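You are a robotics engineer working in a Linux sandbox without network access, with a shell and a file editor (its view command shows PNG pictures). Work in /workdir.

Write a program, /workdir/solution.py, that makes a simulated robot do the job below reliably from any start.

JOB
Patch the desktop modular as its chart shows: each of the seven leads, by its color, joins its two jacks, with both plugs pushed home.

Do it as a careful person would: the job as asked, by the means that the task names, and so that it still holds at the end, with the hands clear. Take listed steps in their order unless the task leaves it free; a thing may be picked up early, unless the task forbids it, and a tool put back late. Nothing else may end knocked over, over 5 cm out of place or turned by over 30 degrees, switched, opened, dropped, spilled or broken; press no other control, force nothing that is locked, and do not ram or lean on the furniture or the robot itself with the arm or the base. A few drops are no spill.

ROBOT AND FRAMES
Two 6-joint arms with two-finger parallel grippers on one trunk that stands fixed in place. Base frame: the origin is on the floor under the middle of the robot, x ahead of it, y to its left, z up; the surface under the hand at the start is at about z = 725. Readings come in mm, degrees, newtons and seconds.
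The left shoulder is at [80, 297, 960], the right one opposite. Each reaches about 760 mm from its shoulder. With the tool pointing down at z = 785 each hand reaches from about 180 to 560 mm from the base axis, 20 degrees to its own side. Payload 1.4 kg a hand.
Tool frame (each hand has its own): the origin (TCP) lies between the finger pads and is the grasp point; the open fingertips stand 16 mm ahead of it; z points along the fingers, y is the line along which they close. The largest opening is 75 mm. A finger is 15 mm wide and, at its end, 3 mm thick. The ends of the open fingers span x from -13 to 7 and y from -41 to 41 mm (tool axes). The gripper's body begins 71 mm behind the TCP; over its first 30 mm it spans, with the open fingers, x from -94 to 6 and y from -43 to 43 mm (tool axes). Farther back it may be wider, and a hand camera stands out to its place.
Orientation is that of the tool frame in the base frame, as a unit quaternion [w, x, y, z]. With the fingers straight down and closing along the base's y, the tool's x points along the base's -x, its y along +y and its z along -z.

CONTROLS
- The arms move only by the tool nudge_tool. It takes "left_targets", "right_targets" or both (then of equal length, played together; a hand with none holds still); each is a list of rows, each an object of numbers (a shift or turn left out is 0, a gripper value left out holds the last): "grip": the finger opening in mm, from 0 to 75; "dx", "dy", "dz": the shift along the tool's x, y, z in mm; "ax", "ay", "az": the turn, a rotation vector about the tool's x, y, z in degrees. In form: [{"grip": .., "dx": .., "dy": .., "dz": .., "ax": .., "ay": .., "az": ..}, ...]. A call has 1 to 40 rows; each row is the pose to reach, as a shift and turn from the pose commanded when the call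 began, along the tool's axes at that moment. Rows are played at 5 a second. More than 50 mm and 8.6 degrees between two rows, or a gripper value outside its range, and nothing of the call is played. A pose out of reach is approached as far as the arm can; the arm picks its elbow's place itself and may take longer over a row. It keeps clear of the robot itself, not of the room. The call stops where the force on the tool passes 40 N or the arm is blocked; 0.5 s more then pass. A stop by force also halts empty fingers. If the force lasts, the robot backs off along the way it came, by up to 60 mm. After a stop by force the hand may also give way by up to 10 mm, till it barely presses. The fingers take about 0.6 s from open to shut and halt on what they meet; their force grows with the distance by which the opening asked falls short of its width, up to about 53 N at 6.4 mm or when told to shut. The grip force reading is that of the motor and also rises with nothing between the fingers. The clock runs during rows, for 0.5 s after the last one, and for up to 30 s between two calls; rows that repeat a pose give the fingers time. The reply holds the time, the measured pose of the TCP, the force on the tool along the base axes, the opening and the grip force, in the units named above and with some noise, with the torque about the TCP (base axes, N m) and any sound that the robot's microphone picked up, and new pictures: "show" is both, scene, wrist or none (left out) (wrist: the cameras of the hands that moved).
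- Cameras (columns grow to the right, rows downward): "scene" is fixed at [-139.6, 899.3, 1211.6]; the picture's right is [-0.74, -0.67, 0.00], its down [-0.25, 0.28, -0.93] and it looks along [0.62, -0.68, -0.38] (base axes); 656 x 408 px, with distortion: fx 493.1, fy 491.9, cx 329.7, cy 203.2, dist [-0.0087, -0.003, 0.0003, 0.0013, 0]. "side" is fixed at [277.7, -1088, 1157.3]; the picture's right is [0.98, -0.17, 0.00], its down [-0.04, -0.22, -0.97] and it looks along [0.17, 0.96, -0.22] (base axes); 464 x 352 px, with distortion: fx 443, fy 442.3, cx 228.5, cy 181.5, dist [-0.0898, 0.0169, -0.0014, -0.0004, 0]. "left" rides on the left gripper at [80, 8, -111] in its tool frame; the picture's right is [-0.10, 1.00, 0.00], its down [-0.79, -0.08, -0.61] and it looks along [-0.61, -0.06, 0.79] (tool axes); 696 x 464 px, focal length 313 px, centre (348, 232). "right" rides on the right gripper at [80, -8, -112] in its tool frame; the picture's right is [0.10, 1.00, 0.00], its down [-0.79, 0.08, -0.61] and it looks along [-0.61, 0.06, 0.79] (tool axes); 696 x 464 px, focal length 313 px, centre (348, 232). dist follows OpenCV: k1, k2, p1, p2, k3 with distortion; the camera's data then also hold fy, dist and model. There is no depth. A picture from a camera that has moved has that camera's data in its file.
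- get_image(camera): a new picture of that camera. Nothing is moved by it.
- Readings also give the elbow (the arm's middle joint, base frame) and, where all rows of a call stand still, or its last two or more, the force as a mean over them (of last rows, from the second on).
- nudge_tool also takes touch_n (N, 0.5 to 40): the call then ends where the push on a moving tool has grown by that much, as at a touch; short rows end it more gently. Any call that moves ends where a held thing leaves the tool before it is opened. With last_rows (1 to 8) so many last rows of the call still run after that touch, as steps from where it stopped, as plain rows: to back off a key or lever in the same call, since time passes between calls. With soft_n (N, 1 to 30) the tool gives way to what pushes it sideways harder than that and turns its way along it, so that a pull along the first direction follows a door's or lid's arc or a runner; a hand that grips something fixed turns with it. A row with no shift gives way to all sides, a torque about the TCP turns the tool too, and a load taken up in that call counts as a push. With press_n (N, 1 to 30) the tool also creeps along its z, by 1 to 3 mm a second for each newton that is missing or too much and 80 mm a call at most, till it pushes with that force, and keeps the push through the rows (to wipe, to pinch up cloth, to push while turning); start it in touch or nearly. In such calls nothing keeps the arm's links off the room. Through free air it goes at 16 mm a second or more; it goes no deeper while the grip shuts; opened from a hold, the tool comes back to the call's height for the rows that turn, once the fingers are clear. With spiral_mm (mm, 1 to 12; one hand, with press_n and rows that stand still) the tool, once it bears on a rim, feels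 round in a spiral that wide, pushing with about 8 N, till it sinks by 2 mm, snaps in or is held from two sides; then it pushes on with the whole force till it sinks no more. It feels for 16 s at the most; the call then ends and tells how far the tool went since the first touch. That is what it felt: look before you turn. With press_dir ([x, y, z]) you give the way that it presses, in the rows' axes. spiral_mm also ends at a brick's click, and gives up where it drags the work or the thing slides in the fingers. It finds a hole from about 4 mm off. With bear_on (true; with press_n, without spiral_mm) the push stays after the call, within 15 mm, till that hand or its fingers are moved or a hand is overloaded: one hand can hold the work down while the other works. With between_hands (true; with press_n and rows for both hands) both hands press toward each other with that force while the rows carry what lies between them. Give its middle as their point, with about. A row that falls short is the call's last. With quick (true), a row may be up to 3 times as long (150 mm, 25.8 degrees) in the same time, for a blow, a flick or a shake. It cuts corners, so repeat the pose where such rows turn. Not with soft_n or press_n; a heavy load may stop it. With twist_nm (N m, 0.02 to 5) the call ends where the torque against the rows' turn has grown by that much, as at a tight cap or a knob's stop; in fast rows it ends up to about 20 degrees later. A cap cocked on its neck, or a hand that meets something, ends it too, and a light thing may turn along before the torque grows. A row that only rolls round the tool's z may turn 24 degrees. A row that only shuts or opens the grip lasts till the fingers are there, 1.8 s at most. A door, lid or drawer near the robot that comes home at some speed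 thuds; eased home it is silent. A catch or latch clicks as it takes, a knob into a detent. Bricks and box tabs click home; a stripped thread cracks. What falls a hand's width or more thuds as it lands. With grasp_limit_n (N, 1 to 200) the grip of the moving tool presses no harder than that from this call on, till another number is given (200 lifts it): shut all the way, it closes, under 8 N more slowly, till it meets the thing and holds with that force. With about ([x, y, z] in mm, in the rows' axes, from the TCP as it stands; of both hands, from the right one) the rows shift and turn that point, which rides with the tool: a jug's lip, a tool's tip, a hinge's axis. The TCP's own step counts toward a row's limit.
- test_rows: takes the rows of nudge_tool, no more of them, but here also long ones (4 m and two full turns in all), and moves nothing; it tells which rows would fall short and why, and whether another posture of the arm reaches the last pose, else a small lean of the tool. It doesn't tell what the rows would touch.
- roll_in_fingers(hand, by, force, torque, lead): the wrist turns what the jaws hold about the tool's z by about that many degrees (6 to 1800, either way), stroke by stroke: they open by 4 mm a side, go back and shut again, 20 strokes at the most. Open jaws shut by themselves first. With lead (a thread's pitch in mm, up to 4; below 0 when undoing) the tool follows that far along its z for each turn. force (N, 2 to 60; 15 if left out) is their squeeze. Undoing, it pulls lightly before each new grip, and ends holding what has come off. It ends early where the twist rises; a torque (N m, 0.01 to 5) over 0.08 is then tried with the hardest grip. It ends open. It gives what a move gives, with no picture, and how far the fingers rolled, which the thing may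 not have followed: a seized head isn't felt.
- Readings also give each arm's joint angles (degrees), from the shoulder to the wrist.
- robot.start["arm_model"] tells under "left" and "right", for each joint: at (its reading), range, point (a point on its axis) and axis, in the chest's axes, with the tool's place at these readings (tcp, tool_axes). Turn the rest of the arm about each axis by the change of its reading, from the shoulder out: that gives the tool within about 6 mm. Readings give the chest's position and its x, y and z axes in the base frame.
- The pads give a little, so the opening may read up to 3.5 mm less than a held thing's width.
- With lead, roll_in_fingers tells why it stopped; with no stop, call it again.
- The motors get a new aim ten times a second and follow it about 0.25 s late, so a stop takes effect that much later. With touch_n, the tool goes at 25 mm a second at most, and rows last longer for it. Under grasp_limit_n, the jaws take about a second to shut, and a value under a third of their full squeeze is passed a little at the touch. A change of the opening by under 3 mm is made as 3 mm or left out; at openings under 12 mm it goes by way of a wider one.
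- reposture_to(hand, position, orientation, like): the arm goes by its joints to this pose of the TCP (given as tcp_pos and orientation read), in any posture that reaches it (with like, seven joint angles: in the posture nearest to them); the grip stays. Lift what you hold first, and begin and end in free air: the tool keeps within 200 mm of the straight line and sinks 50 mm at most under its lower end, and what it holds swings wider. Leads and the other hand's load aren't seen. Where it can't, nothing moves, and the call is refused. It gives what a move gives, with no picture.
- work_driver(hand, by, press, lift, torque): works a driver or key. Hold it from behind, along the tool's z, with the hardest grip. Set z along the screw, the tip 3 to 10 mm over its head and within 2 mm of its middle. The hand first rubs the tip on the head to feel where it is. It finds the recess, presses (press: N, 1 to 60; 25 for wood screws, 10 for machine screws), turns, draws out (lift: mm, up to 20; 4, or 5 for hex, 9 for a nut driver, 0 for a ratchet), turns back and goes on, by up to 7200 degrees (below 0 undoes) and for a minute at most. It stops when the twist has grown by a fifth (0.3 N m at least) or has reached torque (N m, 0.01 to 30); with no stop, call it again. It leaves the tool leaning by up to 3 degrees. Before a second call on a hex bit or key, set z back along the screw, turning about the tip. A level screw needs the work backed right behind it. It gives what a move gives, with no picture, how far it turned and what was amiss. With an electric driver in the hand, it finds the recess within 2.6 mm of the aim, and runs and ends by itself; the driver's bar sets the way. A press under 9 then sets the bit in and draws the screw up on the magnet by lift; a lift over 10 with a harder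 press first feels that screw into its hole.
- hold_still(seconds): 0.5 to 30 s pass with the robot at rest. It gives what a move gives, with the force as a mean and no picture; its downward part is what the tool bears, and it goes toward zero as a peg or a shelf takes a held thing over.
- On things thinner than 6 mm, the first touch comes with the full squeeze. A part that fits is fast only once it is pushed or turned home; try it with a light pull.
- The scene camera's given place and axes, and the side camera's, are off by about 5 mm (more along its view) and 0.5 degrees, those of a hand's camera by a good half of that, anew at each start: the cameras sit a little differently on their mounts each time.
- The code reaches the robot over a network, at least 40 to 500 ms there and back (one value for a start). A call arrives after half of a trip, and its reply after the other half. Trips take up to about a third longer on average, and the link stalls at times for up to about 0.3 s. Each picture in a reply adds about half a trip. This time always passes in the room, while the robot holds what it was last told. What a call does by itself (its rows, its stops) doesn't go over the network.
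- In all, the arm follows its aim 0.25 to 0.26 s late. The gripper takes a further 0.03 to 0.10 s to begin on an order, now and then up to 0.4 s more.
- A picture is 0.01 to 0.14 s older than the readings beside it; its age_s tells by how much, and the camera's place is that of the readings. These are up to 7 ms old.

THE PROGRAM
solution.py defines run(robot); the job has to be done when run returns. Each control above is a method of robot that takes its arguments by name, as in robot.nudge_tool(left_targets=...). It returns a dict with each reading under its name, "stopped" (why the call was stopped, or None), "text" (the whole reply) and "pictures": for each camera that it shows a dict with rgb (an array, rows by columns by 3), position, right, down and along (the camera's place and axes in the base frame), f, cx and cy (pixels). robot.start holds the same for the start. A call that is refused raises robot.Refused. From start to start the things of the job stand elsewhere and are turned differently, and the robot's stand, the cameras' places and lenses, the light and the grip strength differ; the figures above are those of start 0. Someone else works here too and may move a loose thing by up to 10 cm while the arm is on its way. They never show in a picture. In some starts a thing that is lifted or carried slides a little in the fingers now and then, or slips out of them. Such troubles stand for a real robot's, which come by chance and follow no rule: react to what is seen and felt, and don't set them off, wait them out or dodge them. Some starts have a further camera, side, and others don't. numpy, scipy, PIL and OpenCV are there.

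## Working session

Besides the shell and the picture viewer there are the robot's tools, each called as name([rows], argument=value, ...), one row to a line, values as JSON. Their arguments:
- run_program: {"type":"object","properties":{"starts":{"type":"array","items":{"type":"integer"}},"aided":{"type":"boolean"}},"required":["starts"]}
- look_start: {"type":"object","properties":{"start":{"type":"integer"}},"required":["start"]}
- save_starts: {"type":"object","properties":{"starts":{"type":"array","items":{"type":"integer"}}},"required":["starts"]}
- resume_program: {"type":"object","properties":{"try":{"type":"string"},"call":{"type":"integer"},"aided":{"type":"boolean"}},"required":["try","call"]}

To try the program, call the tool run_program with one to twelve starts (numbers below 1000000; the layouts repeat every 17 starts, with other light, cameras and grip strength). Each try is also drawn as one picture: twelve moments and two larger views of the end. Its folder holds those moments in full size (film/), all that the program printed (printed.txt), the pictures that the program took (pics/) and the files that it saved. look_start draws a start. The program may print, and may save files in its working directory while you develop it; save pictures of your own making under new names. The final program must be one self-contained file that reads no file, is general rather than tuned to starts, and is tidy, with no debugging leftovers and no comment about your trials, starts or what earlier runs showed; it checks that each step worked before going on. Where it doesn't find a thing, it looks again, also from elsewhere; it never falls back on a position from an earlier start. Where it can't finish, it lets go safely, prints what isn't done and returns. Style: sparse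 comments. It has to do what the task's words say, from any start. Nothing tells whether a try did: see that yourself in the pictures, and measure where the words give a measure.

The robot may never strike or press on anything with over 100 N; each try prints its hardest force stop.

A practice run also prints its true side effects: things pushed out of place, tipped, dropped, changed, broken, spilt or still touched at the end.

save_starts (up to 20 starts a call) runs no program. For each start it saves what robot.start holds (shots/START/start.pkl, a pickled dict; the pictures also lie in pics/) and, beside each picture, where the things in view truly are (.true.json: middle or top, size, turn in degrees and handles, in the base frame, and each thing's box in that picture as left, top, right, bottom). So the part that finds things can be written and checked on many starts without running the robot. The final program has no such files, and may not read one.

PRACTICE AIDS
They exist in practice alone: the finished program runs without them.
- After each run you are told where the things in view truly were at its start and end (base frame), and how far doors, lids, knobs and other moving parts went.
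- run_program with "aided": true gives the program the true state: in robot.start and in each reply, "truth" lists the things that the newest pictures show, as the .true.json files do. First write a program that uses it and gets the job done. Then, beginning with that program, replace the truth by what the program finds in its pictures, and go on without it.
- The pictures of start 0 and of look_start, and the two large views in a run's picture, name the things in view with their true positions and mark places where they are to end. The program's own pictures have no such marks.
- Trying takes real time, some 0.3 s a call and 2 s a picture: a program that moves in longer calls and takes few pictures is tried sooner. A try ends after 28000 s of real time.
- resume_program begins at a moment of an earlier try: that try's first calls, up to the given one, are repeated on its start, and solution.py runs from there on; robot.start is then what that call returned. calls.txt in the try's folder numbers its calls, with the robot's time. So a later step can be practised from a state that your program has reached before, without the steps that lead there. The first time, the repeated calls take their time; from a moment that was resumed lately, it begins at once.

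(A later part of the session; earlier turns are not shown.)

View /workdir/v/a.png

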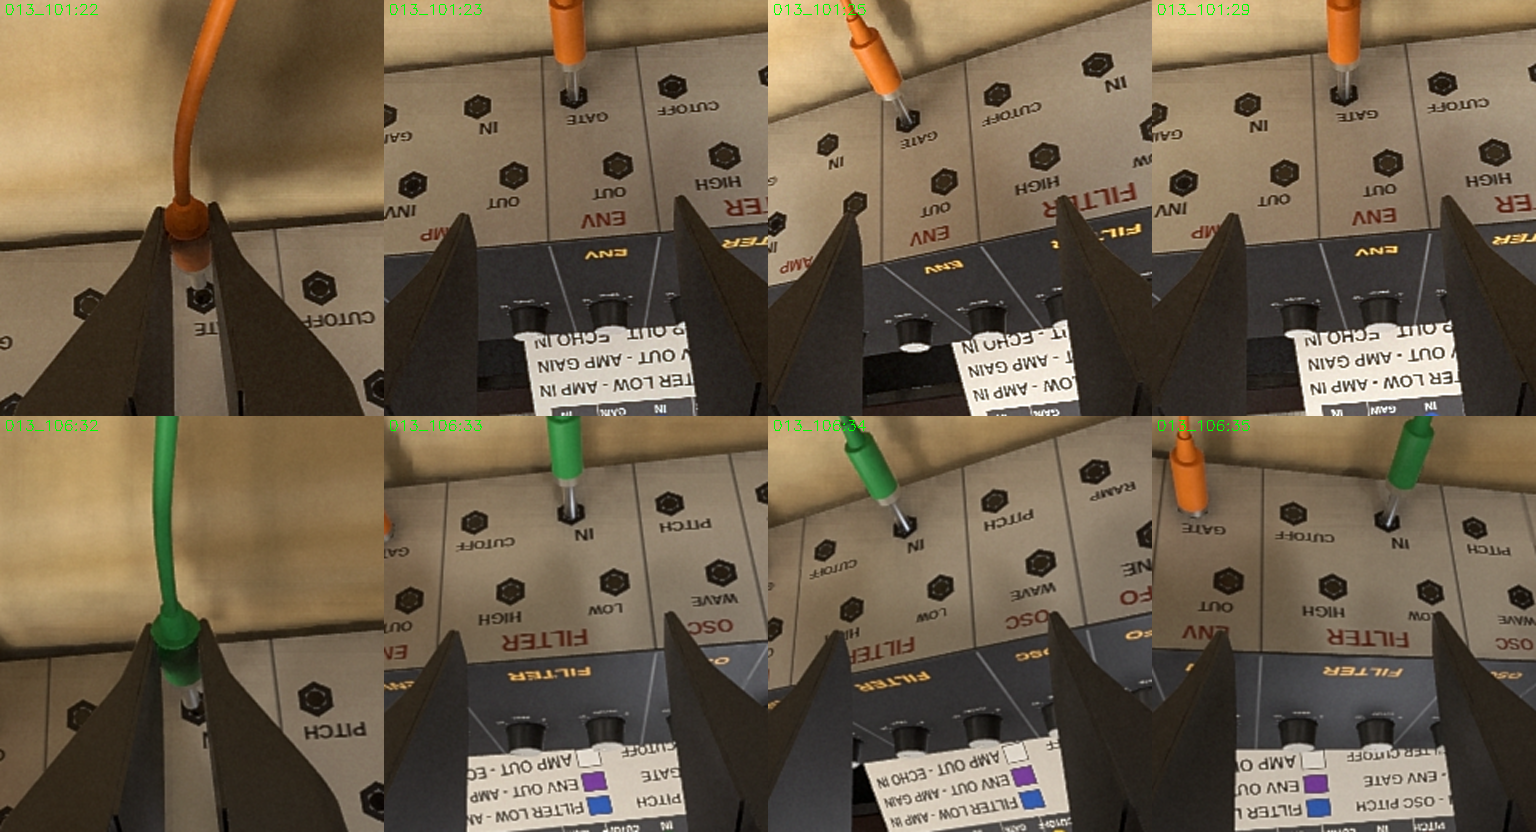

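```bash
cd /workdir; wc -l src/*.py; cat src/00_base.py src/20_arm.py
```

```text
  129 src/00_base.py
   36 src/05_kin.py
  125 src/10_panel.py
   39 src/12_colour.py
   46 src/14_chart.py
  181 src/15_plug.py
  211 src/20_arm.py
  160 src/30_job.py
  371 src/40_patch.py
 1298 total
"""Patch a desktop modular synthesizer as its chart shows.

The hand cameras guide everything: the jack panel is the reference that corrects the arms'
readings, the chart gives the connections, and each plug is found by its colour and outline.
Units are mm, radians and N unless a name says otherwise.
"""
import copy
from collections import Counter

import cv2
import numpy as np
from scipy import ndimage
from scipy.optimize import least_squares, linear_sum_assignment
from scipy.spatial.transform import Rotation

X, Y, Z = np.eye(3)
DEG = np.pi / 180
TABLE_Z = 725.0
MAT_Z = 737.0


def unit(v):
    return v / np.linalg.norm(v, axis=-1, keepdims=True)


def turn(rotvec):
    return cv2.Rodrigues(np.asarray(rotvec, float))[0]


def rotvec(matrix):
    return Rotation.from_matrix(matrix).as_rotvec()


def wrap(angle):
    return (angle + np.pi) % (2 * np.pi) - np.pi


def heading(yaw):
    return np.array([np.cos(yaw), np.sin(yaw), 0.0])


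class Pose:
    """A rigid transform."""

    def __init__(self, R=np.eye(3), t=(0, 0, 0)):
        self.R, self.t = np.array(R, float), np.array(t, float)

    def __matmul__(self, other):
        return Pose(self.R @ other.R, self(other.t))

    def __call__(self, points):
        return np.asarray(points, float) @ self.R.T + self.t

    def inv(self):
        return Pose(self.R.T, -self.R.T @ self.t)

    def shifted(self, offset):
        return Pose(self.R, self.t + offset)

    def error_to(self, other):
        return np.r_[other.t - self.t, rotvec(other.R @ self.R.T)]

    def moved(self, twist):
        return Pose(turn(twist[3:]) @ self.R, self.t + twist[:3])


class View:
    """A hand camera's picture with the best known pose of that camera."""

    def __init__(self, picture, gains=1.0):
        self.rgb = np.ascontiguousarray(picture["rgb"] * gains, np.float32)
        self.smooth = cv2.GaussianBlur(self.rgb, (0, 0), 0.7)
        self.gray = self.rgb.mean(axis=2)
        self.f = float(picture["f"])
        self.centre = np.array([picture["cx"], picture["cy"]], float) - 0.5
        axes = np.array([picture[k] for k in ("right", "down", "along")], float).T
        self.read = Pose(Rotation.from_matrix(axes).as_matrix(), picture["position"])
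        self.pose = self.read

    def from_pose(self, pose):
        """The same picture, with its camera's pose given in another frame."""
        view = copy.copy(self)
        view.pose = pose
        return view

    def project(self, points, pose=None):
        pose = pose or self.pose
        local = (np.asarray(points) - pose.t) @ pose.R
        return self.f * local[..., :2] / np.maximum(local[..., 2:], 1.0) + self.centre

    def rays(self, pixels, pose=None):
        flat = (np.asarray(pixels, float) - self.centre) / self.f
        return unit(np.concatenate([flat, np.ones_like(flat[..., :1])], -1)) @ (pose or self.pose).R.T

    def on_level(self, pixels, z):
        rays = self.rays(pixels)
        return self.pose.t + rays * (z - self.pose.t[2]) / np.minimum(rays[..., 2:], -1e-3)

    def sees(self, pixels, margin=2):
        size = np.array(self.gray.shape[::-1])
        return np.all((pixels >= margin) & (pixels <= size - 1 - margin), axis=-1)


def sample(image, pixels, border=cv2.BORDER_REPLICATE):
    grid = np.clip(np.asarray(pixels, np.float32), -1e4, 1e4)
    if grid.ndim == 2:
        return cv2.remap(image, grid[None], None, cv2.INTER_LINEAR, borderMode=border)[0]
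    return cv2.remap(image, grid, None, cv2.INTER_LINEAR, borderMode=border)


def fit_camera(view, guess, points, pixels, prior=(30.0, 5 * DEG), scale=0.5):
    """The camera pose near guess that puts the points on their pixels, and each point's miss."""
    weights = np.repeat([0.3 / prior[0], 0.3 / prior[1]], 3)
    pose = guess
    for step in range(12):
        local = (points - pose.t) @ pose.R
        miss = pixels - view.project(points, pose)
        trust = 1 / np.sqrt(1 + (miss ** 2).sum(1) / (scale + 30 * 0.4 ** step) ** 2)
        lens = np.zeros((len(points), 2, 3))
        lens[:, 0, 0] = lens[:, 1, 1] = view.f / local[:, 2]
        lens[:, :, 2] = -view.f * local[:, :2] / local[:, 2:] ** 2
        shift = -lens @ pose.R.T
        spin = np.cross((points - pose.t)[:, None], shift)
        rows = (np.concatenate([shift, spin], 2) * trust[:, None, None]).reshape(-1, 6)
        wanted = np.r_[(miss * trust[:, None]).ravel(), weights * pose.error_to(guess)]
        pose = pose.moved(np.linalg.lstsq(np.vstack([rows, np.diag(weights)]), wanted, rcond=None)[0])
    return pose, np.linalg.norm(pixels - view.project(points, pose), axis=1)


class Trouble(Exception):
    """A step that did not work."""


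def tool_axes(yaw, tilt, roll=0.0):
    """Fingers down, leaning by tilt toward the heading yaw."""
    return turn(Z * yaw) @ turn(X * roll) @ turn(-Y * tilt) @ np.diag([-1.0, 1, -1])


class Arm:
    """One arm. Its poses are true ones: the readings corrected by the offsets found from the panel."""

    PLAY = np.array([0.35, 1.4, 1.1, 1.0, 0.8, 0.7]) * DEG
    MARGIN = np.array([5, 5, 12, 3, 5, 3]) * DEG
    STIFFNESS = np.array([80, 80, 80, 14, 14, 14]) * 1000.0
    MOST_LAG = 17 * DEG

    def __init__(self, robot, side):
        start = robot.start
        self.robot, self.side = robot, side
        self.chain = Chain(start["arm_model"][side], Pose(np.array(start["chest axes"]).T, start["chest position"]))
        self.offset, self.gains, self.snaps = np.zeros(6), np.ones(3), 0
        self.note(start)
        self.mount = self.rated_mount = self.reading.inv() @ View(start["pictures"][side]).read
        self.aim, self.usual = None, self.q

    def note(self, reply):
        w, x, y, z = reply[self.side + "_orientation"]
        self.reading = Pose(Rotation.from_quat([x, y, z, w]).as_matrix(), reply[self.side + "_tcp_pos"])
        self.q = self.chain.inverse(self.reading, np.array(reply[self.side + "_joint angles"])[Chain.JOINTS] * DEG)[0]
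        self.force = np.array(reply[self.side + "_contact_force"])
        self.width = reply[self.side + "_gripper_width"]
        self.stopped = reply.get("stopped")
        self.snaps += any("heard" in line and "snap" in line for line in reply.get("text", "").splitlines())
        self.reply = reply  #D

    @property
    def pose(self):
        return self.chain.forward(self.q + self.offset)[0]

    def joints_for(self, goal, near=None):
        q, miss = self.chain.inverse(goal, (self.q if near is None else near) + self.offset)
        return q - self.offset, miss

    def slack(self, goal):
        """How far the joints stay from their limits at the goal, below zero if it is out of reach."""
        q, miss = self.joints_for(goal, self.usual)
        room = np.minimum(q - self.chain.limits[:, 0], self.chain.limits[:, 1] - q) - self.MARGIN
        return room.min() if miss < 0.5 else -1.0

    def look(self):
        reply = self.robot.get_image(camera=self.side)
        view = View(reply["pictures"][self.side], self.gains)
        view.arm = self
        view.q = self.q = self.chain.inverse(view.read @ self.rated_mount.inv(), self.q)[0]
        view.pose = self.pose @ self.mount
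        return view

    def anchor(self):
        """Make the commanded pose known again, without going anywhere."""
        goal, self.aim = self.chain.forward(self.q)[0], self.q
        x, y, z, w = Rotation.from_matrix(goal.R).as_quat()
        self.note(self.robot.reposture_to(hand=self.side, position=goal.t.tolist(), orientation=[w, x, y, z]))

    def play(self, aims, grip=None, **options):
        """Command these joint angles row by row."""
        if self.aim is None:
            self.anchor()
        rows, last = [], self.aim
        for aim in aims:
            step = self.chain.forward(last)[0].error_to(self.chain.forward(aim)[0])
            count = int(max(np.linalg.norm(step[:3]) / 45, np.linalg.norm(step[3:]) / (8 * DEG))) + 1
            rows += list(np.linspace(last, aim, count + 1)[1:])
            last = aim
        for first in range(0, len(rows), 40):
            origin, targets = self.chain.forward(self.aim)[0].inv(), []
            for self.aim in rows[first:first + 40]:
                step = origin @ self.chain.forward(self.aim)[0]
                targets.append(dict(zip(("dx", "dy", "dz", "ax", "ay", "az"), np.r_[step.t, rotvec(step.R) / DEG].tolist())))
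            if grip is not None:
                targets[0]["grip"] = float(grip)
            self.note(self.robot.nudge_tool(**{self.side + "_targets": targets}, **options))
            if self.stopped:
                self.aim = self.q if "now the measured one" in self.stopped else None
                return False
        return True

    def route(self, goals, step, tolerance=35.0):
        """Joint angles along straight lines through the goals."""
        path, pose = [self.q], self.pose
        for goal in goals:
            twist = pose.error_to(goal)
            count = int(max(np.linalg.norm(twist[:3]) / step, np.linalg.norm(twist[3:]) / (5 * DEG))) + 1
            for part in np.arange(1, count + 1) / count:
                q, miss = self.joints_for(pose.moved(twist * part), path[-1])
                path.append(q)
            if miss > tolerance:
                raise Trouble(f"the {self.side} arm cannot reach its goal")
            pose = goal

    def lead(self, path):
        """Aims that run ahead of a joint path by what friction holds back."""
        return path[1:] + self.PLAY * np.clip(np.diff(path, axis=0) / (0.1 * DEG), -1, 1)

    def move(self, *goals, step=25.0, rest=1, grip=None):
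        aims = self.lead(self.route(goals, step))
        if not self.play(list(aims) + [aims[-1]] * rest, grip):
            raise Trouble(f"the {self.side} arm was stopped: {self.stopped}")

    def travel(self, goal, height=870.0, **options):
        """Go to the goal by way of that height."""
        stops = [pose.shifted(Z * (height - pose.t[2])) for pose in (self.pose, goal) if pose.t[2] < height - 5]
        self.move(*stops, goal, step=35, **options)

        if self.aim is None:
            self.anchor()
        self.play([self.aim] * 3, opening)

    def creep(self, goal):
        """One small step to the goal, with each joint led by the lag that it has shown."""
        if self.aim is None:
            self.anchor()
        wanted = self.joints_for(goal)[0]
        error, lag = wanted - self.q, self.aim - self.q
        way = np.sign(error)
        engaged = way * lag > 0.5 * self.PLAY
        ahead = way * np.where(engaged, np.minimum(way * lag, 1.7 * self.PLAY), 0.8 * self.PLAY)
        moves = np.abs(error) > np.where(engaged, 0.03, 0.15) * DEG
        return self.play([np.where(moves, wanted + ahead, self.q + np.clip(lag, -0.7 * self.PLAY, 0.7 * self.PLAY))] * 2)

    def push(self, goal, way, point, force):
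        """Go on that way from the goal, and press at the point with this force."""
        q = self.joints_for(goal)[0]
        onward = self.joints_for(goal.shifted(3 * way), q)[0] - q
        wrench = np.r_[force, np.cross(point - goal.t, force)]
        spring = self.chain.forward(q + self.offset)[1].T @ wrench / self.STIFFNESS
        spring *= min(1, self.MOST_LAG / (np.abs(spring).max() + 1e-9))
        return self.play([q + self.PLAY * np.clip(onward / (0.1 * DEG), -1, 1) + spring] * 2)

    def relax(self):
        if self.aim is not None:
            self.play(np.linspace(self.aim, self.q, 4)[1:])

    def settle(self, goal, point=np.zeros(3), tolerance=1.0, tries=6):
        """Creep until the point, given in the tool's frame, is where the goal puts it."""
        for attempt in range(tries + 1):
            turned = np.linalg.norm(self.pose.error_to(goal)[3:])
            if np.linalg.norm(self.pose(point) - goal(point)) < tolerance and turned < 1.5 * DEG:
                return True
            if attempt == tries or not self.creep(goal):
                return False


FINGERTIPS = np.array([[5, 39.5, 16], [5, -39.5, 16]])


def find_fingertips(views):
    """Pixels of the open fingers' tips, which stay dark while the ground behind them changes, or None."""
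    gray, steps, tips = np.max([view.gray for view in views], axis=0), np.arange(-22, 22.1, 0.25), []
    for centre in views[0].project(FINGERTIPS, views[0].arm.mount):
        patch = sample(gray, centre + np.stack(np.meshgrid(steps, steps), -1))
        dark, light = np.percentile(patch, (4, 60))
        labels, _ = ndimage.label(patch < (dark + light) / 2)
        rows, columns = np.nonzero(labels == np.bincount(labels[-1], minlength=2)[1:].argmax() + 1)
        if light < dark + 25 or not len(rows) or not 0 < rows.min() < 150:
            return None
        tips.append(centre + steps[0] + 0.25 * np.array([columns[rows < rows.min() + 12].mean(), rows.min()]))
    return np.array(tips)


class Survey:
    """The panel's place and the arms' joint offsets, fitted to all views of the panel."""

    def __init__(self, arms):
        self.arms, self.sights, self.tips = arms, [], []
        self.x = np.r_[520.0, 170.0, PANEL_Z, 0.0, np.zeros(12 * len(arms))]
        self.spread = np.r_[1e3, 1e3, 2.0, 1.0, np.tile(np.r_[
            np.array([1.2, 1.2, 1.2, 2.5, 2.5, 2.5]) * DEG, [2.5] * 3, [0.3 * DEG] * 3], len(arms))]
        self.prior = self.x.copy()

    @staticmethod
    def frame(x):
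        return Pose(turn(Z * x[3]), x[:3])

    @property
    def panel(self):
        return self.frame(self.x)

    def own(self, x, arm):
        first = 4 + 12 * self.arms.index(arm)
        return x[first:first + 6], arm.rated_mount.moved(x[first + 6:first + 12])

    def misses(self, x):
        rows = []
        for arm, q, camera in self.sights:
            offset, mount = self.own(x, arm)
            tool, jacobian = arm.chain.forward(q + offset)
            rows.append(np.linalg.solve(jacobian, tool.error_to(self.frame(x) @ camera @ mount.inv())) / (0.25 * DEG))
        rows += [(view.project(FINGERTIPS, self.own(x, view.arm)[1]) - pixels).ravel() / 0.6 for view, pixels in self.tips]
        return np.concatenate(rows + [(x - self.prior) / self.spread])

    def add(self, view, camera):
        self.sights.append((view.arm, view.q, camera))
        self.refit()

    def refit(self):
        self.x = least_squares(self.misses, self.x, x_scale=self.spread.clip(None, 10), max_nfev=12, ftol=1e-4).x
        for arm in self.arms:
            arm.offset, arm.mount = self.own(self.x, arm)
```

```bash
cd /workdir; cat src/30_job.py src/40_patch.py
```

```text
class Bench:
    """The two arms, and what their cameras tell about the panel, the chart and the loose plugs."""

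    def __init__(self, robot):
        self.left, self.right = self.arms = [Arm(robot, "left"), Arm(robot, "right")]
        self.survey = Survey(self.arms)
        self.print, self.active = None, self.right
        self.loose = {colour: [] for colour in COLOURS}
        self.chart, self.seated, self.home = {}, {}, set()
        self.setbacks, self.picked_at, self.grasps = Counter(), None, 0

    @property
    def panel(self):
        return self.survey.panel

    @property
    def table(self):
        return self.panel.t[2] - FACE_HALF[1] + 1

    def park(self, arm):
        side = 1 if arm is self.left else -1
        arm.travel(Pose(tool_axes(0, 15 * DEG), [290, side * 440, 960]), 920)

    def use(self, arm):
        if self.active is not arm:
            self.park(self.active)
            self.active = arm
        return arm

    def facing(self, back, across, height, yaw=0.0, tilt=40.0, roll=0.0):
        """A tool pose before the panel, with angles in degrees."""
        return self.panel @ Pose(tool_axes(yaw * DEG, tilt * DEG, roll * DEG), [-back, across, height - self.panel.t[2]])

    def find_panel(self):
        arm = self.use(self.left)
        for across in (170, 60, 280, 120, 230):
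            arm.move(Pose(tool_axes(0, 40 * DEG), [330, across, 930]), step=35, rest=4, grip=0)
            view = arm.look()
            camera, seen = find_jack_grid(view)
            if seen.sum() >= 15:
                break
        else:
            raise Trouble("the synthesizer's panel was not found")
        self.survey.add(view, camera)
        for back, height in ((175, 895), (195, 905), (160, 880), (215, 920)):
            arm.move(self.facing(back, 0, height), rest=4)
            view = arm.look()
            camera, seen = find_jack_grid(view)
            if seen.all():
                break
        else:
            raise Trouble("not all jacks could be seen")
        self.print = PanelPrint(view, camera)
        arm.gains = white_balance(view, camera)
        self.survey.add(view, camera)

    def sight_panel(self, view, search=12.0):
        """The camera's pose in the panel's frame, or None."""
        found = self.print.locate(view, self.panel.inv() @ view.pose, search)
        return found and found[0]

    def calibrate(self, arm, stations):
        views = []
        for station in stations:
            goal = self.facing(*station)
            if arm.slack(goal) < 0:
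                continue
            self.use(arm).move(goal, step=35, rest=4, grip=75)
            view = arm.look()
            views.append(view)
            known = sum(sight[0] is arm for sight in self.survey.sights)
            guess = self.panel.inv() @ view.pose if known else find_jack_grid(view)[0]
            if guess is None:
                continue
            found = [self.print.locate(view, guess.shifted(Y * PITCH * shift)) for shift in (0, 1, -1)]
            if any(found):
                camera = max(filter(None, found), key=lambda match: match[1])[0]
                self.survey.add(view, camera)
                if not known:
                    arm.gains = white_balance(view, camera)
        if sum(sight[0] is arm for sight in self.survey.sights) < 3:
            raise Trouble(f"the {arm.side} hand's camera did not make out the panel")
        tips = find_fingertips(views)
        if tips is not None:
            self.survey.tips.append((views[0], tips))
            self.survey.refit()
        log('calibrated', arm.side, len(self.survey.sights), tips is not None, self.survey.x[:3], self.survey.x[3] / DEG, arm.offset / DEG, arm.mount.t - arm.rated_mount.t)  #D

    def find_chart(self):
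        arm, readings = self.use(self.left), []
        for back, across, height, yaw in ((30, 30, 1010, 0), (10, 0, 1025, 0), (30, 120, 1020, 0), (30, -60, 1020, 0),
                                          (60, 60, 1020, 20), (60, 60, 1020, -20), (100, 0, 1040, 0)):
            goal = self.facing(back, across, height, yaw, 65)
            if arm.slack(goal) > 0:
                arm.travel(goal, 990, rest=3, grip=0)
                reading = read_chart(arm.look())
                if reading and reading in readings:
                    arm.move(self.facing(140, across, 990, 0, 20), step=35)
                    return {jack: colour for colour, jacks in reading.items() for jack in jacks}
                readings.append(reading)
        raise Trouble("the chart could not be read")

    def prepare(self):
        """Find the panel, calibrate both arms on it and read the chart."""
        self.find_panel()
        self.calibrate(self.left, [(170, 170, 900, -25, 35), (100, 190, 860, 0, 25, 15), (90, 60, 850, 10, 45),
                                   (90, -120, 850, 0, 30, -15), (170, -150, 900, 20, 35)])
        chart = self.find_chart()
        self.look_for(COLOURS, [self.panel([-115, across, 0]) for across in (350, 170)])
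        self.calibrate(self.right, [(200, -200, 910, 20, 40), (190, -330, 900, 40, 35), (130, -230, 860, 0, 30, 15),
                                    (110, -170, 860, 20, 45), (160, -120, 890, 0, 25, -15), (220, -60, 920, 10, 40)])
        self.look_for(COLOURS, [self.panel([-115, -310, 0])])
        return chart

    def look_down(self, place, shift=0.0):
        """A view of the table round that place, or None if no arm reaches over it."""
        x, y, _ = self.panel.inv()(place)
        arms = sorted(self.arms, key=lambda arm: abs(place[1] - arm.chain.points[0, 1]) - 200 * (arm is self.active))
        for back, tilt in ((25, 5), (60, 15), (110, 25)):
            goal = self.facing(max(back - x, 70), y + shift, 885, 0, tilt)
            for arm in arms:
                if arm.slack(goal) > 0:
                    self.use(arm).travel(goal, rest=3, grip=GRIP_OPEN)
                    return arm.look()
        return None

    def plugs_in(self, view, colour, guesses=()):
        """The loose plugs of that colour in the view."""
        taken = [view.project(self.panel(JACKS[jack] - X * 15)) for jack in self.seated]
        fits = []
        for guess in [*spot_plugs(view, colour, self.table + 15), *guesses]:
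            if self.panel.inv()(guess.at(-15))[0] > 0 or any(np.linalg.norm(view.project(guess.at(-15)) - pixel) < 12 for pixel in taken):
                continue
            plug, found = fit_plug(view, guess, colour, lying(guess))
            log('   cand', view.n, colour, self.panel.inv()(plug.point), round(plug.yaw / DEG), Q(found), has_colour(view, plug, colour))  #D
            if convincing(found) and 0 < plug.at(-15)[2] - self.table < 45 and has_colour(view, plug, colour):
                fits.append((sum(found.values()), plug))
        return distinct(plug for _, plug in sorted(fits, key=lambda fit: -fit[0]))

    def look_for(self, colours, places, shift=0.0):
        """Look at these places, and note the loose plugs of these colours."""
        for place in places:
            view = self.look_down(place, shift)
            for colour in colours if view else ():
                self.loose[colour] = distinct(self.plugs_in(view, colour) + self.loose[colour], 22)

    def find_plugs(self, colour):
        """Look afresh for the loose plugs of that colour: where they were, then all over the table."""
        wanted = 2 - list(self.seated.values()).count(colour)
        known, self.loose[colour] = [plug.at(-15) for plug in self.loose[colour]], []
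        middle = np.mean(known, axis=0) if known else self.panel.t
        table = [self.panel([-back, across, 0]) for back in (110, 240) for across in np.arange(-450, 451, 150)]
        table.sort(key=lambda place: np.linalg.norm(place - middle))
        for place, shift in [(place, shift) for shift in (0, 45) for place in known] + [(place, 0) for place in table]:
            self.look_for([colour], [place], shift)
            if len(self.loose[colour]) >= wanted:
                break
        if not self.loose[colour]:
            raise Trouble(f"no loose {colour} plug was found")
        return self.loose[colour]
GRIP_OPEN = 26.0
GRIP_TILT = 33 * DEG
HELD_AT = -20.0
HOME_WITHIN = 1.0
LOWEST_FINGER_POINT = np.array([5.0, 0, 16])


def grasp_pose(plug, tilt=GRIP_TILT):
    """The tool pose that takes a lying plug by its barrel, with the fingertips just at the ground."""
    axes = tool_axes(plug.yaw, np.clip(tilt + np.arcsin(plug.way[2]), 0, 40 * DEG))
    return Pose(axes, plug.at(-22) - Z * 6.5 - axes @ LOWEST_FINGER_POINT)


def holds_plug(arm):
    return 9 < arm.width < 16


class Patcher(Bench):
    """Moves plugs from the table into jacks."""

    def roll_for(self, jack):
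        """The lean that keeps the fingers off the plugs in the row above."""
        sides = [JACKS[other, 1] - JACKS[jack, 1] for other in self.seated if JACKS[other, 2] > JACKS[jack, 2]]
        return sum(np.sign(side) * (42 - abs(side)) * DEG for side in sides if abs(side) < PITCH)

    def aimed(self, panel, jack, held, depth):
        """The tool pose that has the held plug's tip that deep in the jack."""
        side = unit(Y - held.way * held.way[1])
        axes = panel.R @ turn(X * self.roll_for(jack)) @ np.array([held.way, side, np.cross(held.way, side)])
        return Pose(axes, panel(JACKS[jack] + X * depth) - axes @ held.at(PIN[1]))

    @staticmethod
    def tip(arm, panel, jack, held):
        """The held plug's tip, measured from the jack's mouth."""
        return panel.inv()(arm.pose(held.at(PIN[1]))) - JACKS[jack]

    def reach_of_jack(self, arm, jack):
        plug = Plug([0, 0, 0], X)
        held = plug.carried(grasp_pose(plug).inv())
        return min(arm.slack(self.aimed(self.panel, jack, held, 25)), arm.slack(self.aimed(self.panel, jack, held, -25).shifted(Z * 80)),
                   arm.slack(self.flat_grasp(self.panel, jack, -5, 0)))

    @staticmethod
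    def reach_of_plug(arm, plug, tilt=GRIP_TILT):
        return min(arm.slack(grasp_pose(plug, tilt).shifted(Z * height)) for height in (0, 70))

    def hover(self, arm, colour, plug, tilt):
        """Bring the open fingers over the plug, following it if it has moved; returns it as seen from there."""
        for _ in range(4):
            self.use(arm).travel(grasp_pose(plug, tilt).shifted(Z * 50), 850, rest=3, grip=GRIP_OPEN)
            view = arm.look()
            seen = min(self.plugs_in(view, colour, [plug]), key=plug.distance, default=None)
            if seen is None or self.reach_of_plug(arm, seen, tilt) < -3 * DEG:
                break
            log(' hover', view.n, colour, self.panel.inv()(seen.point), 'yaw', round(seen.yaw / DEG, 1), 'pitch', round(seen.way[2] / DEG, 1), 'moved', seen.point - plug.point)  #D
            if seen.distance(plug) < 20 and abs(wrap(seen.yaw - plug.yaw)) < 15 * DEG:
                return seen
            plug = seen
        raise Trouble(f"the {colour} plug is not where it was seen")

    def pick(self, arm, colour, plug, tilt=GRIP_TILT):
        """Grasp and lift the plug; returns its place in the tool's frame."""
        plug = self.hover(arm, colour, plug, tilt)
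        grasp = self.picked_at = grasp_pose(plug, tilt)
        arm.move(grasp.shifted(Z * 16), step=12)
        arm.creep(grasp.shifted(Z * 11))
        arm.settle(grasp.shifted(Z * 6), tolerance=1.5, tries=4)
        log('  above', arm.pose.error_to(grasp)[:3], arm.force)  #D
        for height in (3, 0, -0.5):
            arm.creep(grasp.shifted(Z * height))
            if arm.pose.t[2] < grasp.t[2] + 1:
                break
        log('  down', arm.pose.error_to(grasp)[:3], arm.force)  #D
        arm.set_grip(0)
        log('  closed', arm.width, arm.pose.error_to(grasp)[:3], arm.force)  #D
        if not holds_plug(arm):
            raise Trouble(f"the fingers missed the {colour} plug")
        held = plug.carried(arm.pose.inv())
        held = Plug(held.point * [1, 0, 1], held.way * [1, 0, 1])
        self.see_held(arm, colour, held, arm.look())  #D
        arm.move(arm.pose.shifted(Z * 30), step=10, rest=0)
        return held

    def see_held(self, arm, colour, held, view):
        """The plug's place in the fingers, in the tool's frame."""
        if not holds_plug(arm):
            raise Trouble(f"the {colour} plug has slipped out of the fingers")
        view = view.from_pose(arm.mount)

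        def prior(plug):
            return np.r_[(plug.at(HELD_AT) - held.at(HELD_AT)) / [1.5, 0.3, 1.5], (plug.way - held.way) / [2, 0.4, 2] / DEG]

        seen, found = fit_plug(view, held, colour, prior, contours=("front", "rear", "tip"))
        log('  held', view.n, arm.width, 'pred', held.at(HELD_AT), held.at(30), 'seen', seen.at(HELD_AT), seen.at(30), Q(found))  #D
        return Plug(seen.point * [1, 0, 1], seen.way * [1, 0, 1])

    def local_panel(self, view):
        """The panel's pose as the arm's readings have it near the view's place."""
        camera = self.sight_panel(view)
        log('  local', bool(camera), camera and (view.pose @ camera.inv())(camera.t * [0, 1, 0]) - self.panel(camera.t * [0, 1, 0]))  #D
        return view.pose @ camera.inv() if camera else self.panel

    def insert(self, arm, colour, held, jack):
        """Carry the held plug to the jack and push it in far enough to stay there."""
        panel, start = self.panel, arm.pose
        above = self.aimed(panel, jack, held, -35)
        above = above.shifted(Z * (860 - above.t[2]))
        onward = start.moved(start.error_to(above) * 0.2)
        arm.move(onward.shifted(Z * (860 - onward.t[2])), above, self.aimed(panel, jack, held, -24), step=20, rest=2)
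        for miss in ((0, 0), (0, 0), (2, 0), (-2, 0), (0, 3), (0, -3), (3.5, 1.5), (-3.5, 1.5)):
            for depth in (-20, -16, -13):
                arm.creep(self.aimed(panel, jack, held, depth))
            view = arm.look()
            seen, panel = self.see_held(arm, colour, held, view), self.local_panel(view)
            if self.enter(arm, panel.shifted(panel.R @ np.r_[0, miss] + 1.3 * Z), jack, seen):
                self.push_in(arm, panel, jack, seen, 15, 0.0)
                return
            arm.move(self.aimed(panel, jack, held, -24), step=6)
        raise Trouble(f"the {colour} plug did not go into its jack")

    def enter(self, arm, panel, jack, held):
        """Bring the tip gently into the jack, sliding it over the mouth if it lands beside; tells whether it went in."""
        def tip():
            return self.tip(arm, panel, jack, held)

        def press(force, sideways=np.zeros(3), drag=0.0):
            way = panel.R @ sideways if sideways.any() else panel.R[:, 0]
            arm.push(arm.pose.shifted(panel.R @ sideways), way, arm.pose(held.at(PIN[1])), panel.R @ (force * X + drag * sideways))
            log('   press', force, drag, tip(), arm.force)  #D

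        for depth in (-10, -7.5, -5, -2.5, 0):
            arm.creep(self.aimed(panel, jack, held, depth))
            log('   creep', depth, tip(), arm.force)  #D
        press(3)
        rim, drag = min(tip()[0], 0.5), 0.5
        way = Z if tip()[2] < 1 else -Z
        for _ in range(6):
            before = tip()
            if before[0] > rim + 2 or before @ way > 2.5:
                break
            press(3, way, drag)
            drag += (tip() - before) @ way < 0.5
        for force in (3, 5, 6):
            if tip()[0] < 5:
                press(force)
        log('  ENTER', tip()[0] > 4, tip())  #D
        if tip()[0] > 4:
            return True
        arm.relax()
        return False

    def push_in(self, arm, panel, jack, held, most, slope):
        """Push the held plug on with growing force; tells whether it snapped home. A downward slope spares the weak wrist."""
        ahead, snaps, force = panel.R[:, 0], arm.snaps, 5.0
        for _ in range(30):
            depth = self.tip(arm, panel, jack, held)[0]
            goal = self.aimed(panel, jack, held, depth + 3 - 0.15 * force)
            went = arm.push(goal, ahead, panel(JACKS[jack]), force * (ahead - slope * Z))
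            log('   home', force, self.tip(arm, panel, jack, held), arm.force, (arm.aim - arm.q) / DEG if went else None)  #D
            force += 2.5 * (self.tip(arm, panel, jack, held)[0] < depth + 1.2)
            if not went or arm.snaps > snaps or force > most:
                break
        arm.relax()
        log('  HOME', arm.snaps > snaps, jack, force, self.tip(arm, panel, jack, held), arm.force)  #D
        return arm.snaps > snaps

    def release(self, arm, jack):
        arm.set_grip(GRIP_OPEN - 4)
        pose, ahead = arm.pose, self.panel.R[:, 0]
        up = self.panel.R @ turn(X * self.roll_for(jack))[:, 2]
        arm.move(pose.shifted(20 * up - 14 * ahead), pose.shifted(70 * up - 35 * ahead), step=12, rest=0)

    def flat_grasp(self, panel, jack, gap, flatter):
        """A grasp of a plug that stands in its jack, with the fingers lying flat enough for a firm push."""
        roll, tilt = self.roll_for(jack), (58 if JACKS[jack, 2] > 0 else 50) + flatter
        return panel @ Pose(tool_axes(0, tilt * DEG, roll), JACKS[jack] + turn(X * roll) @ [-gap - 26, 0, 6])

    def push_home(self, arm, panel, jack, gap, attempt):
        """Grasp the plug anew and push it home; tells whether it snapped."""
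        grasp = self.flat_grasp(panel, jack, gap, 2 * attempt)
        up, ahead = panel.R @ turn(X * self.roll_for(jack))[:, 2], panel.R[:, 0]
        arm.move(grasp.shifted(70 * up - 30 * ahead), grasp.shifted(16 * up - 4 * ahead), step=14, grip=GRIP_OPEN)
        arm.settle(grasp)
        arm.set_grip(0)
        self.grasps += 1
        log('  regrasp', arm.width, arm.pose.error_to(grasp)[:3], arm.force)  #D
        held = Plug(JACKS[jack] - X * gap, X).carried(arm.pose.inv() @ panel)
        snapped = holds_plug(arm) and self.push_in(arm, panel, jack, held, 25, 0.1 + 0.05 * attempt)
        self.release(arm, jack)
        return snapped

    def gap(self, view, panel, jack):
        """How far the collar of that jack's plug stands from the panel, or None if it is not made out."""
        view = view.from_pose(panel.inv() @ view.pose)
        fits = [fit_plug(view, Plug(JACKS[jack] - X * gap, X), self.seated[jack],
                         lambda plug: np.r_[(plug.point[0] + gap) / 10, (plug.at(10) - JACKS[jack])[1:] / 0.7, plug.way[1:] / 0.03])
                for gap in (0, 6, 12, 19)]
        plug, found = max(fits, key=lambda fit: sum(fit[1][part] for part in ("barrel", "front", "rear", "cone")))
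        log(' GAP', view.n, self.seated[jack], jack, plug.point - JACKS[jack], Q(found), self.is_empty(view, jack))  #D
        return -plug.point[0] if found["barrel"] > 0.5 and found["front"] + found["rear"] + found["cone"] > 1.6 else None

    @staticmethod
    def is_empty(view, jack):
        return any(np.linalg.norm(dark_spots(view)[:, :2] - view.project(JACKS[jack]), axis=1) < 2.5)

    def inspect(self, arm, jack):
        """The gap of that jack's plug, or None if no view shows it, and the panel's pose there."""
        panel, empty = self.panel, 0
        for aside, height, yaw in ((0, 875, 0), (45, 880, -15), (-45, 880, 15), (0, 905, 0)):
            goal = self.facing(70, JACKS[jack, 1] + aside, height, yaw, 30)
            if arm.slack(goal) < 0:
                continue
            self.use(arm).travel(goal, rest=3, grip=60)
            view = arm.look()
            panel = self.local_panel(view)
            gap = self.gap(view, panel, jack)
            if gap is not None:
                return gap, panel
            empty += self.is_empty(view.from_pose(panel.inv() @ view.pose), jack)
        if empty:
            raise Trouble(f"the {self.seated.pop(jack)} plug has come out of its jack")
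        return None, panel

    def secure(self, arm, jack):
        """Push that jack's plug home, until it is seen to be."""
        for attempt in range(5):
            gap, panel = self.inspect(arm, jack)
            if jack in self.home if gap is None else gap < HOME_WITHIN:
                self.home.add(jack)
                return
            self.home.discard(jack)
            if attempt < 4 and self.push_home(arm, panel, jack, 12 if gap is None else gap, attempt):
                self.home.add(jack)
        raise Trouble(f"a {self.seated[jack]} plug does not go home")

    def lay_down(self, arm, pose):
        """Lower the fingers from above that pose until they meet the ground, and let go."""
        arm.travel(pose.shifted(Z * 24), 840)
        for height in range(20, -5, -4):
            arm.creep(pose.shifted(Z * height))
            log('   lay', height, arm.pose.error_to(pose)[:3], arm.force)  #D
            if arm.pose.t[2] > pose.t[2] + height + 4.5:
                break
        arm.relax()
        arm.set_grip(GRIP_OPEN)
        arm.move(arm.pose.shifted(Z * 60), step=15)

    def free_place(self, giver, tilt, taker, plug):
        """A clear spot near the plug that both arms reach well, as the plug would lie there."""
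        views = [self.look_down(np.array([self.panel.t[0] - back, 0, 0])) for back in (110, 190)]
        footprint = np.array([(x, y, 0) for x in np.arange(-60, 41, 2.5) for y in np.arange(-30, 31, 2.5)])
        options = []
        for back in range(70, 230, 10):
            for y in range(-200, 201, 20):
                place = Plug([self.panel.t[0] - back, y, self.table + 7], X)
                for view in filter(None, views):
                    pixels = view.project(place.point + footprint)
                    if view.sees(pixels).all() and self.panel.inv()(place.point)[0] < -80:
                        colours = sample(view.smooth, pixels)
                        shades = colours / (colours.sum(1, keepdims=True) + 30)
                        clutter = np.percentile(np.linalg.norm(shades - np.median(shades, axis=0), axis=1), 98)
                        options.append((clutter * 20 + place.distance(plug) / 300, clutter, place))
        for _, clutter, place in sorted(options, key=lambda option: option[0]):
            turned = [Plug(place.point, heading(yaw * DEG)) for yaw in (-40, 0, 40)]
            if self.reach_of_plug(giver, place, tilt) > 0 and all(self.reach_of_plug(taker, other) > 5 * DEG for other in turned):
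                log(' place', place.point, self.panel.inv()(place.point), clutter)  #D
                return place
        raise Trouble("there is no free spot that both arms reach")

    def relay(self, colour, plug, taker):
        """Lay the plug where the taker can grasp it."""
        ways = [(min(self.reach_of_plug(arm, plug, tilt), 12 * DEG) + 0.1 * tilt, arm, tilt)
                for tilt in (GRIP_TILT, 22 * DEG, 10 * DEG) for arm in self.arms]
        _, arm, tilt = max(ways, key=lambda way: way[0])
        if self.reach_of_plug(arm, plug, tilt) < -3 * DEG:
            raise Trouble(f"no arm reaches the {colour} plug")
        place = self.free_place(arm, tilt, taker, plug)
        self.pick(arm, colour, plug, tilt)
        self.lay_down(arm, grasp_pose(place, tilt))
        self.loose[colour] = [place] + [other for other in self.loose[colour] if other is not plug]

    def patch(self, colour, jacks):
        """Put one loose plug of that colour into one of these jacks, or bring it nearer to that."""
        plugs = self.find_plugs(colour)
        plug = min(plugs, key=lambda plug: abs(self.panel.inv()(plug.point)[1] - JACKS[jacks, 1].mean()))
        spans = {jack: max(np.linalg.norm(self.panel(JACKS[jack])[:2] - other.point[:2]) for other in plugs) for jack in jacks}
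        jack = max(jacks, key=lambda jack: spans[jack] if spans[jack] < 290 else -spans[jack])
        reach = {arm: min(self.reach_of_jack(arm, jack), self.reach_of_plug(arm, plug)) for arm in self.arms}
        arm = max(self.arms, key=lambda arm: min(reach[arm], 20 * DEG) + 5 * DEG * (arm is self.active and reach[arm] > 0))
        log('PATCH', round(arm.reply.get('clock', 0)), colour, jack, arm.side, self.panel.inv()(plug.point), round(plug.yaw / DEG), [round(r / DEG) for r in reach.values()], 'roll', round(self.roll_for(jack) / DEG))  #D
        if reach[arm] <= 0:
            self.relay(colour, plug, self.arm_for(jack))
            return
        self.insert(arm, colour, self.pick(arm, colour, plug), jack)
        self.loose[colour] = [other for other in plugs if other is not plug] or [plug]
        self.seated[jack] = colour
        self.home.discard(jack)
        self.release(arm, jack)
        self.secure(arm, jack)

    def arm_for(self, jack):
        return max(self.arms, key=lambda arm: self.reach_of_jack(arm, jack))

    def recover(self):
        """Lay a held plug back where it was taken, and raise the open hand."""
        arm = self.active
        try:
            arm.relax()
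            if holds_plug(arm) and self.picked_at:
                arm.move(arm.pose.shifted(-20 * self.panel.R[:, 0]), step=10)
                self.lay_down(arm, self.picked_at)
        except Trouble as trouble:
            print(trouble)
        arm.set_grip(GRIP_OPEN)
        arm.play(arm.route([arm.pose.shifted(Z * max(10, 860 - arm.pose.t[2]))], 15, np.inf)[1:])

    def next_lead(self, chart):
        """The colour to do next and its jacks that may be filled now."""
        def walls_in(jack):
            above = set(self.seated) | {jack}
            return any(lower not in self.seated and {lower - 9, lower - 8} <= above for lower in chart if 9 <= lower < 17)

        def urgency(colour):
            places = [abs(self.panel.inv()(plug.point)[1]) for plug in self.loose[colour]]
            return self.setbacks[colour] // 3, any(map(walls_in, jacks[colour])), colour not in self.seated.values(), min(places, default=500)

        jacks = {}
        for jack, colour in chart.items():
            if jack not in self.seated:
                jacks.setdefault(colour, []).append(jack)
        colour = min((colour for colour in jacks if not all(map(walls_in, jacks[colour]))), key=urgency, default=next(iter(jacks)))
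        return colour, [jack for jack in jacks[colour] if not walls_in(jack)] or jacks[colour]

    def review(self):
        """Look over all plugs once more; those that do not seem home are no longer counted as such."""
        gaps = {jack: [] for jack in self.seated}
        for across in (-140, -50, 50, 140):
            goal = self.facing(75, across, 885, 0, 30)
            arm = self.use(max(self.arms, key=lambda arm: min(arm.slack(goal), 5 * DEG) + DEG * (arm is self.active)))
            arm.travel(goal, rest=3, grip=75)
            view = arm.look()
            panel = self.local_panel(view)
            for jack in gaps:
                gap = self.gap(view, panel, jack) if abs(JACKS[jack, 1] - across) < 100 else None
                gaps[jack] += [] if gap is None else [gap]
        log('REVIEW', {jack: np.round(seen, 1).tolist() for jack, seen in gaps.items()})  #D
        return [jack for jack, seen in gaps.items() if not seen or np.median(seen) > HOME_WITHIN]

    def work(self):
        self.chart = chart = self.prepare()
        doubtful, reviews, grasps = [], 0, -1
        for _ in range(60):
            colour = None
            try:
                if len(self.seated) < len(chart):
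                    colour, jacks = self.next_lead(chart)
                    self.patch(colour, jacks)
                elif doubtful:
                    jack = doubtful.pop()
                    if jack in self.seated:
                        self.secure(self.arm_for(jack), jack)
                elif reviews < 3 and self.grasps > grasps:
                    doubtful, reviews, grasps = self.review(), reviews + 1, self.grasps
                else:
                    return
            except Trouble as trouble:
                log('TROUBLE', trouble)  #D
                self.setbacks[colour] += 1
                self.recover()
                if sum(self.setbacks.values()) > 6:
                    raise
```

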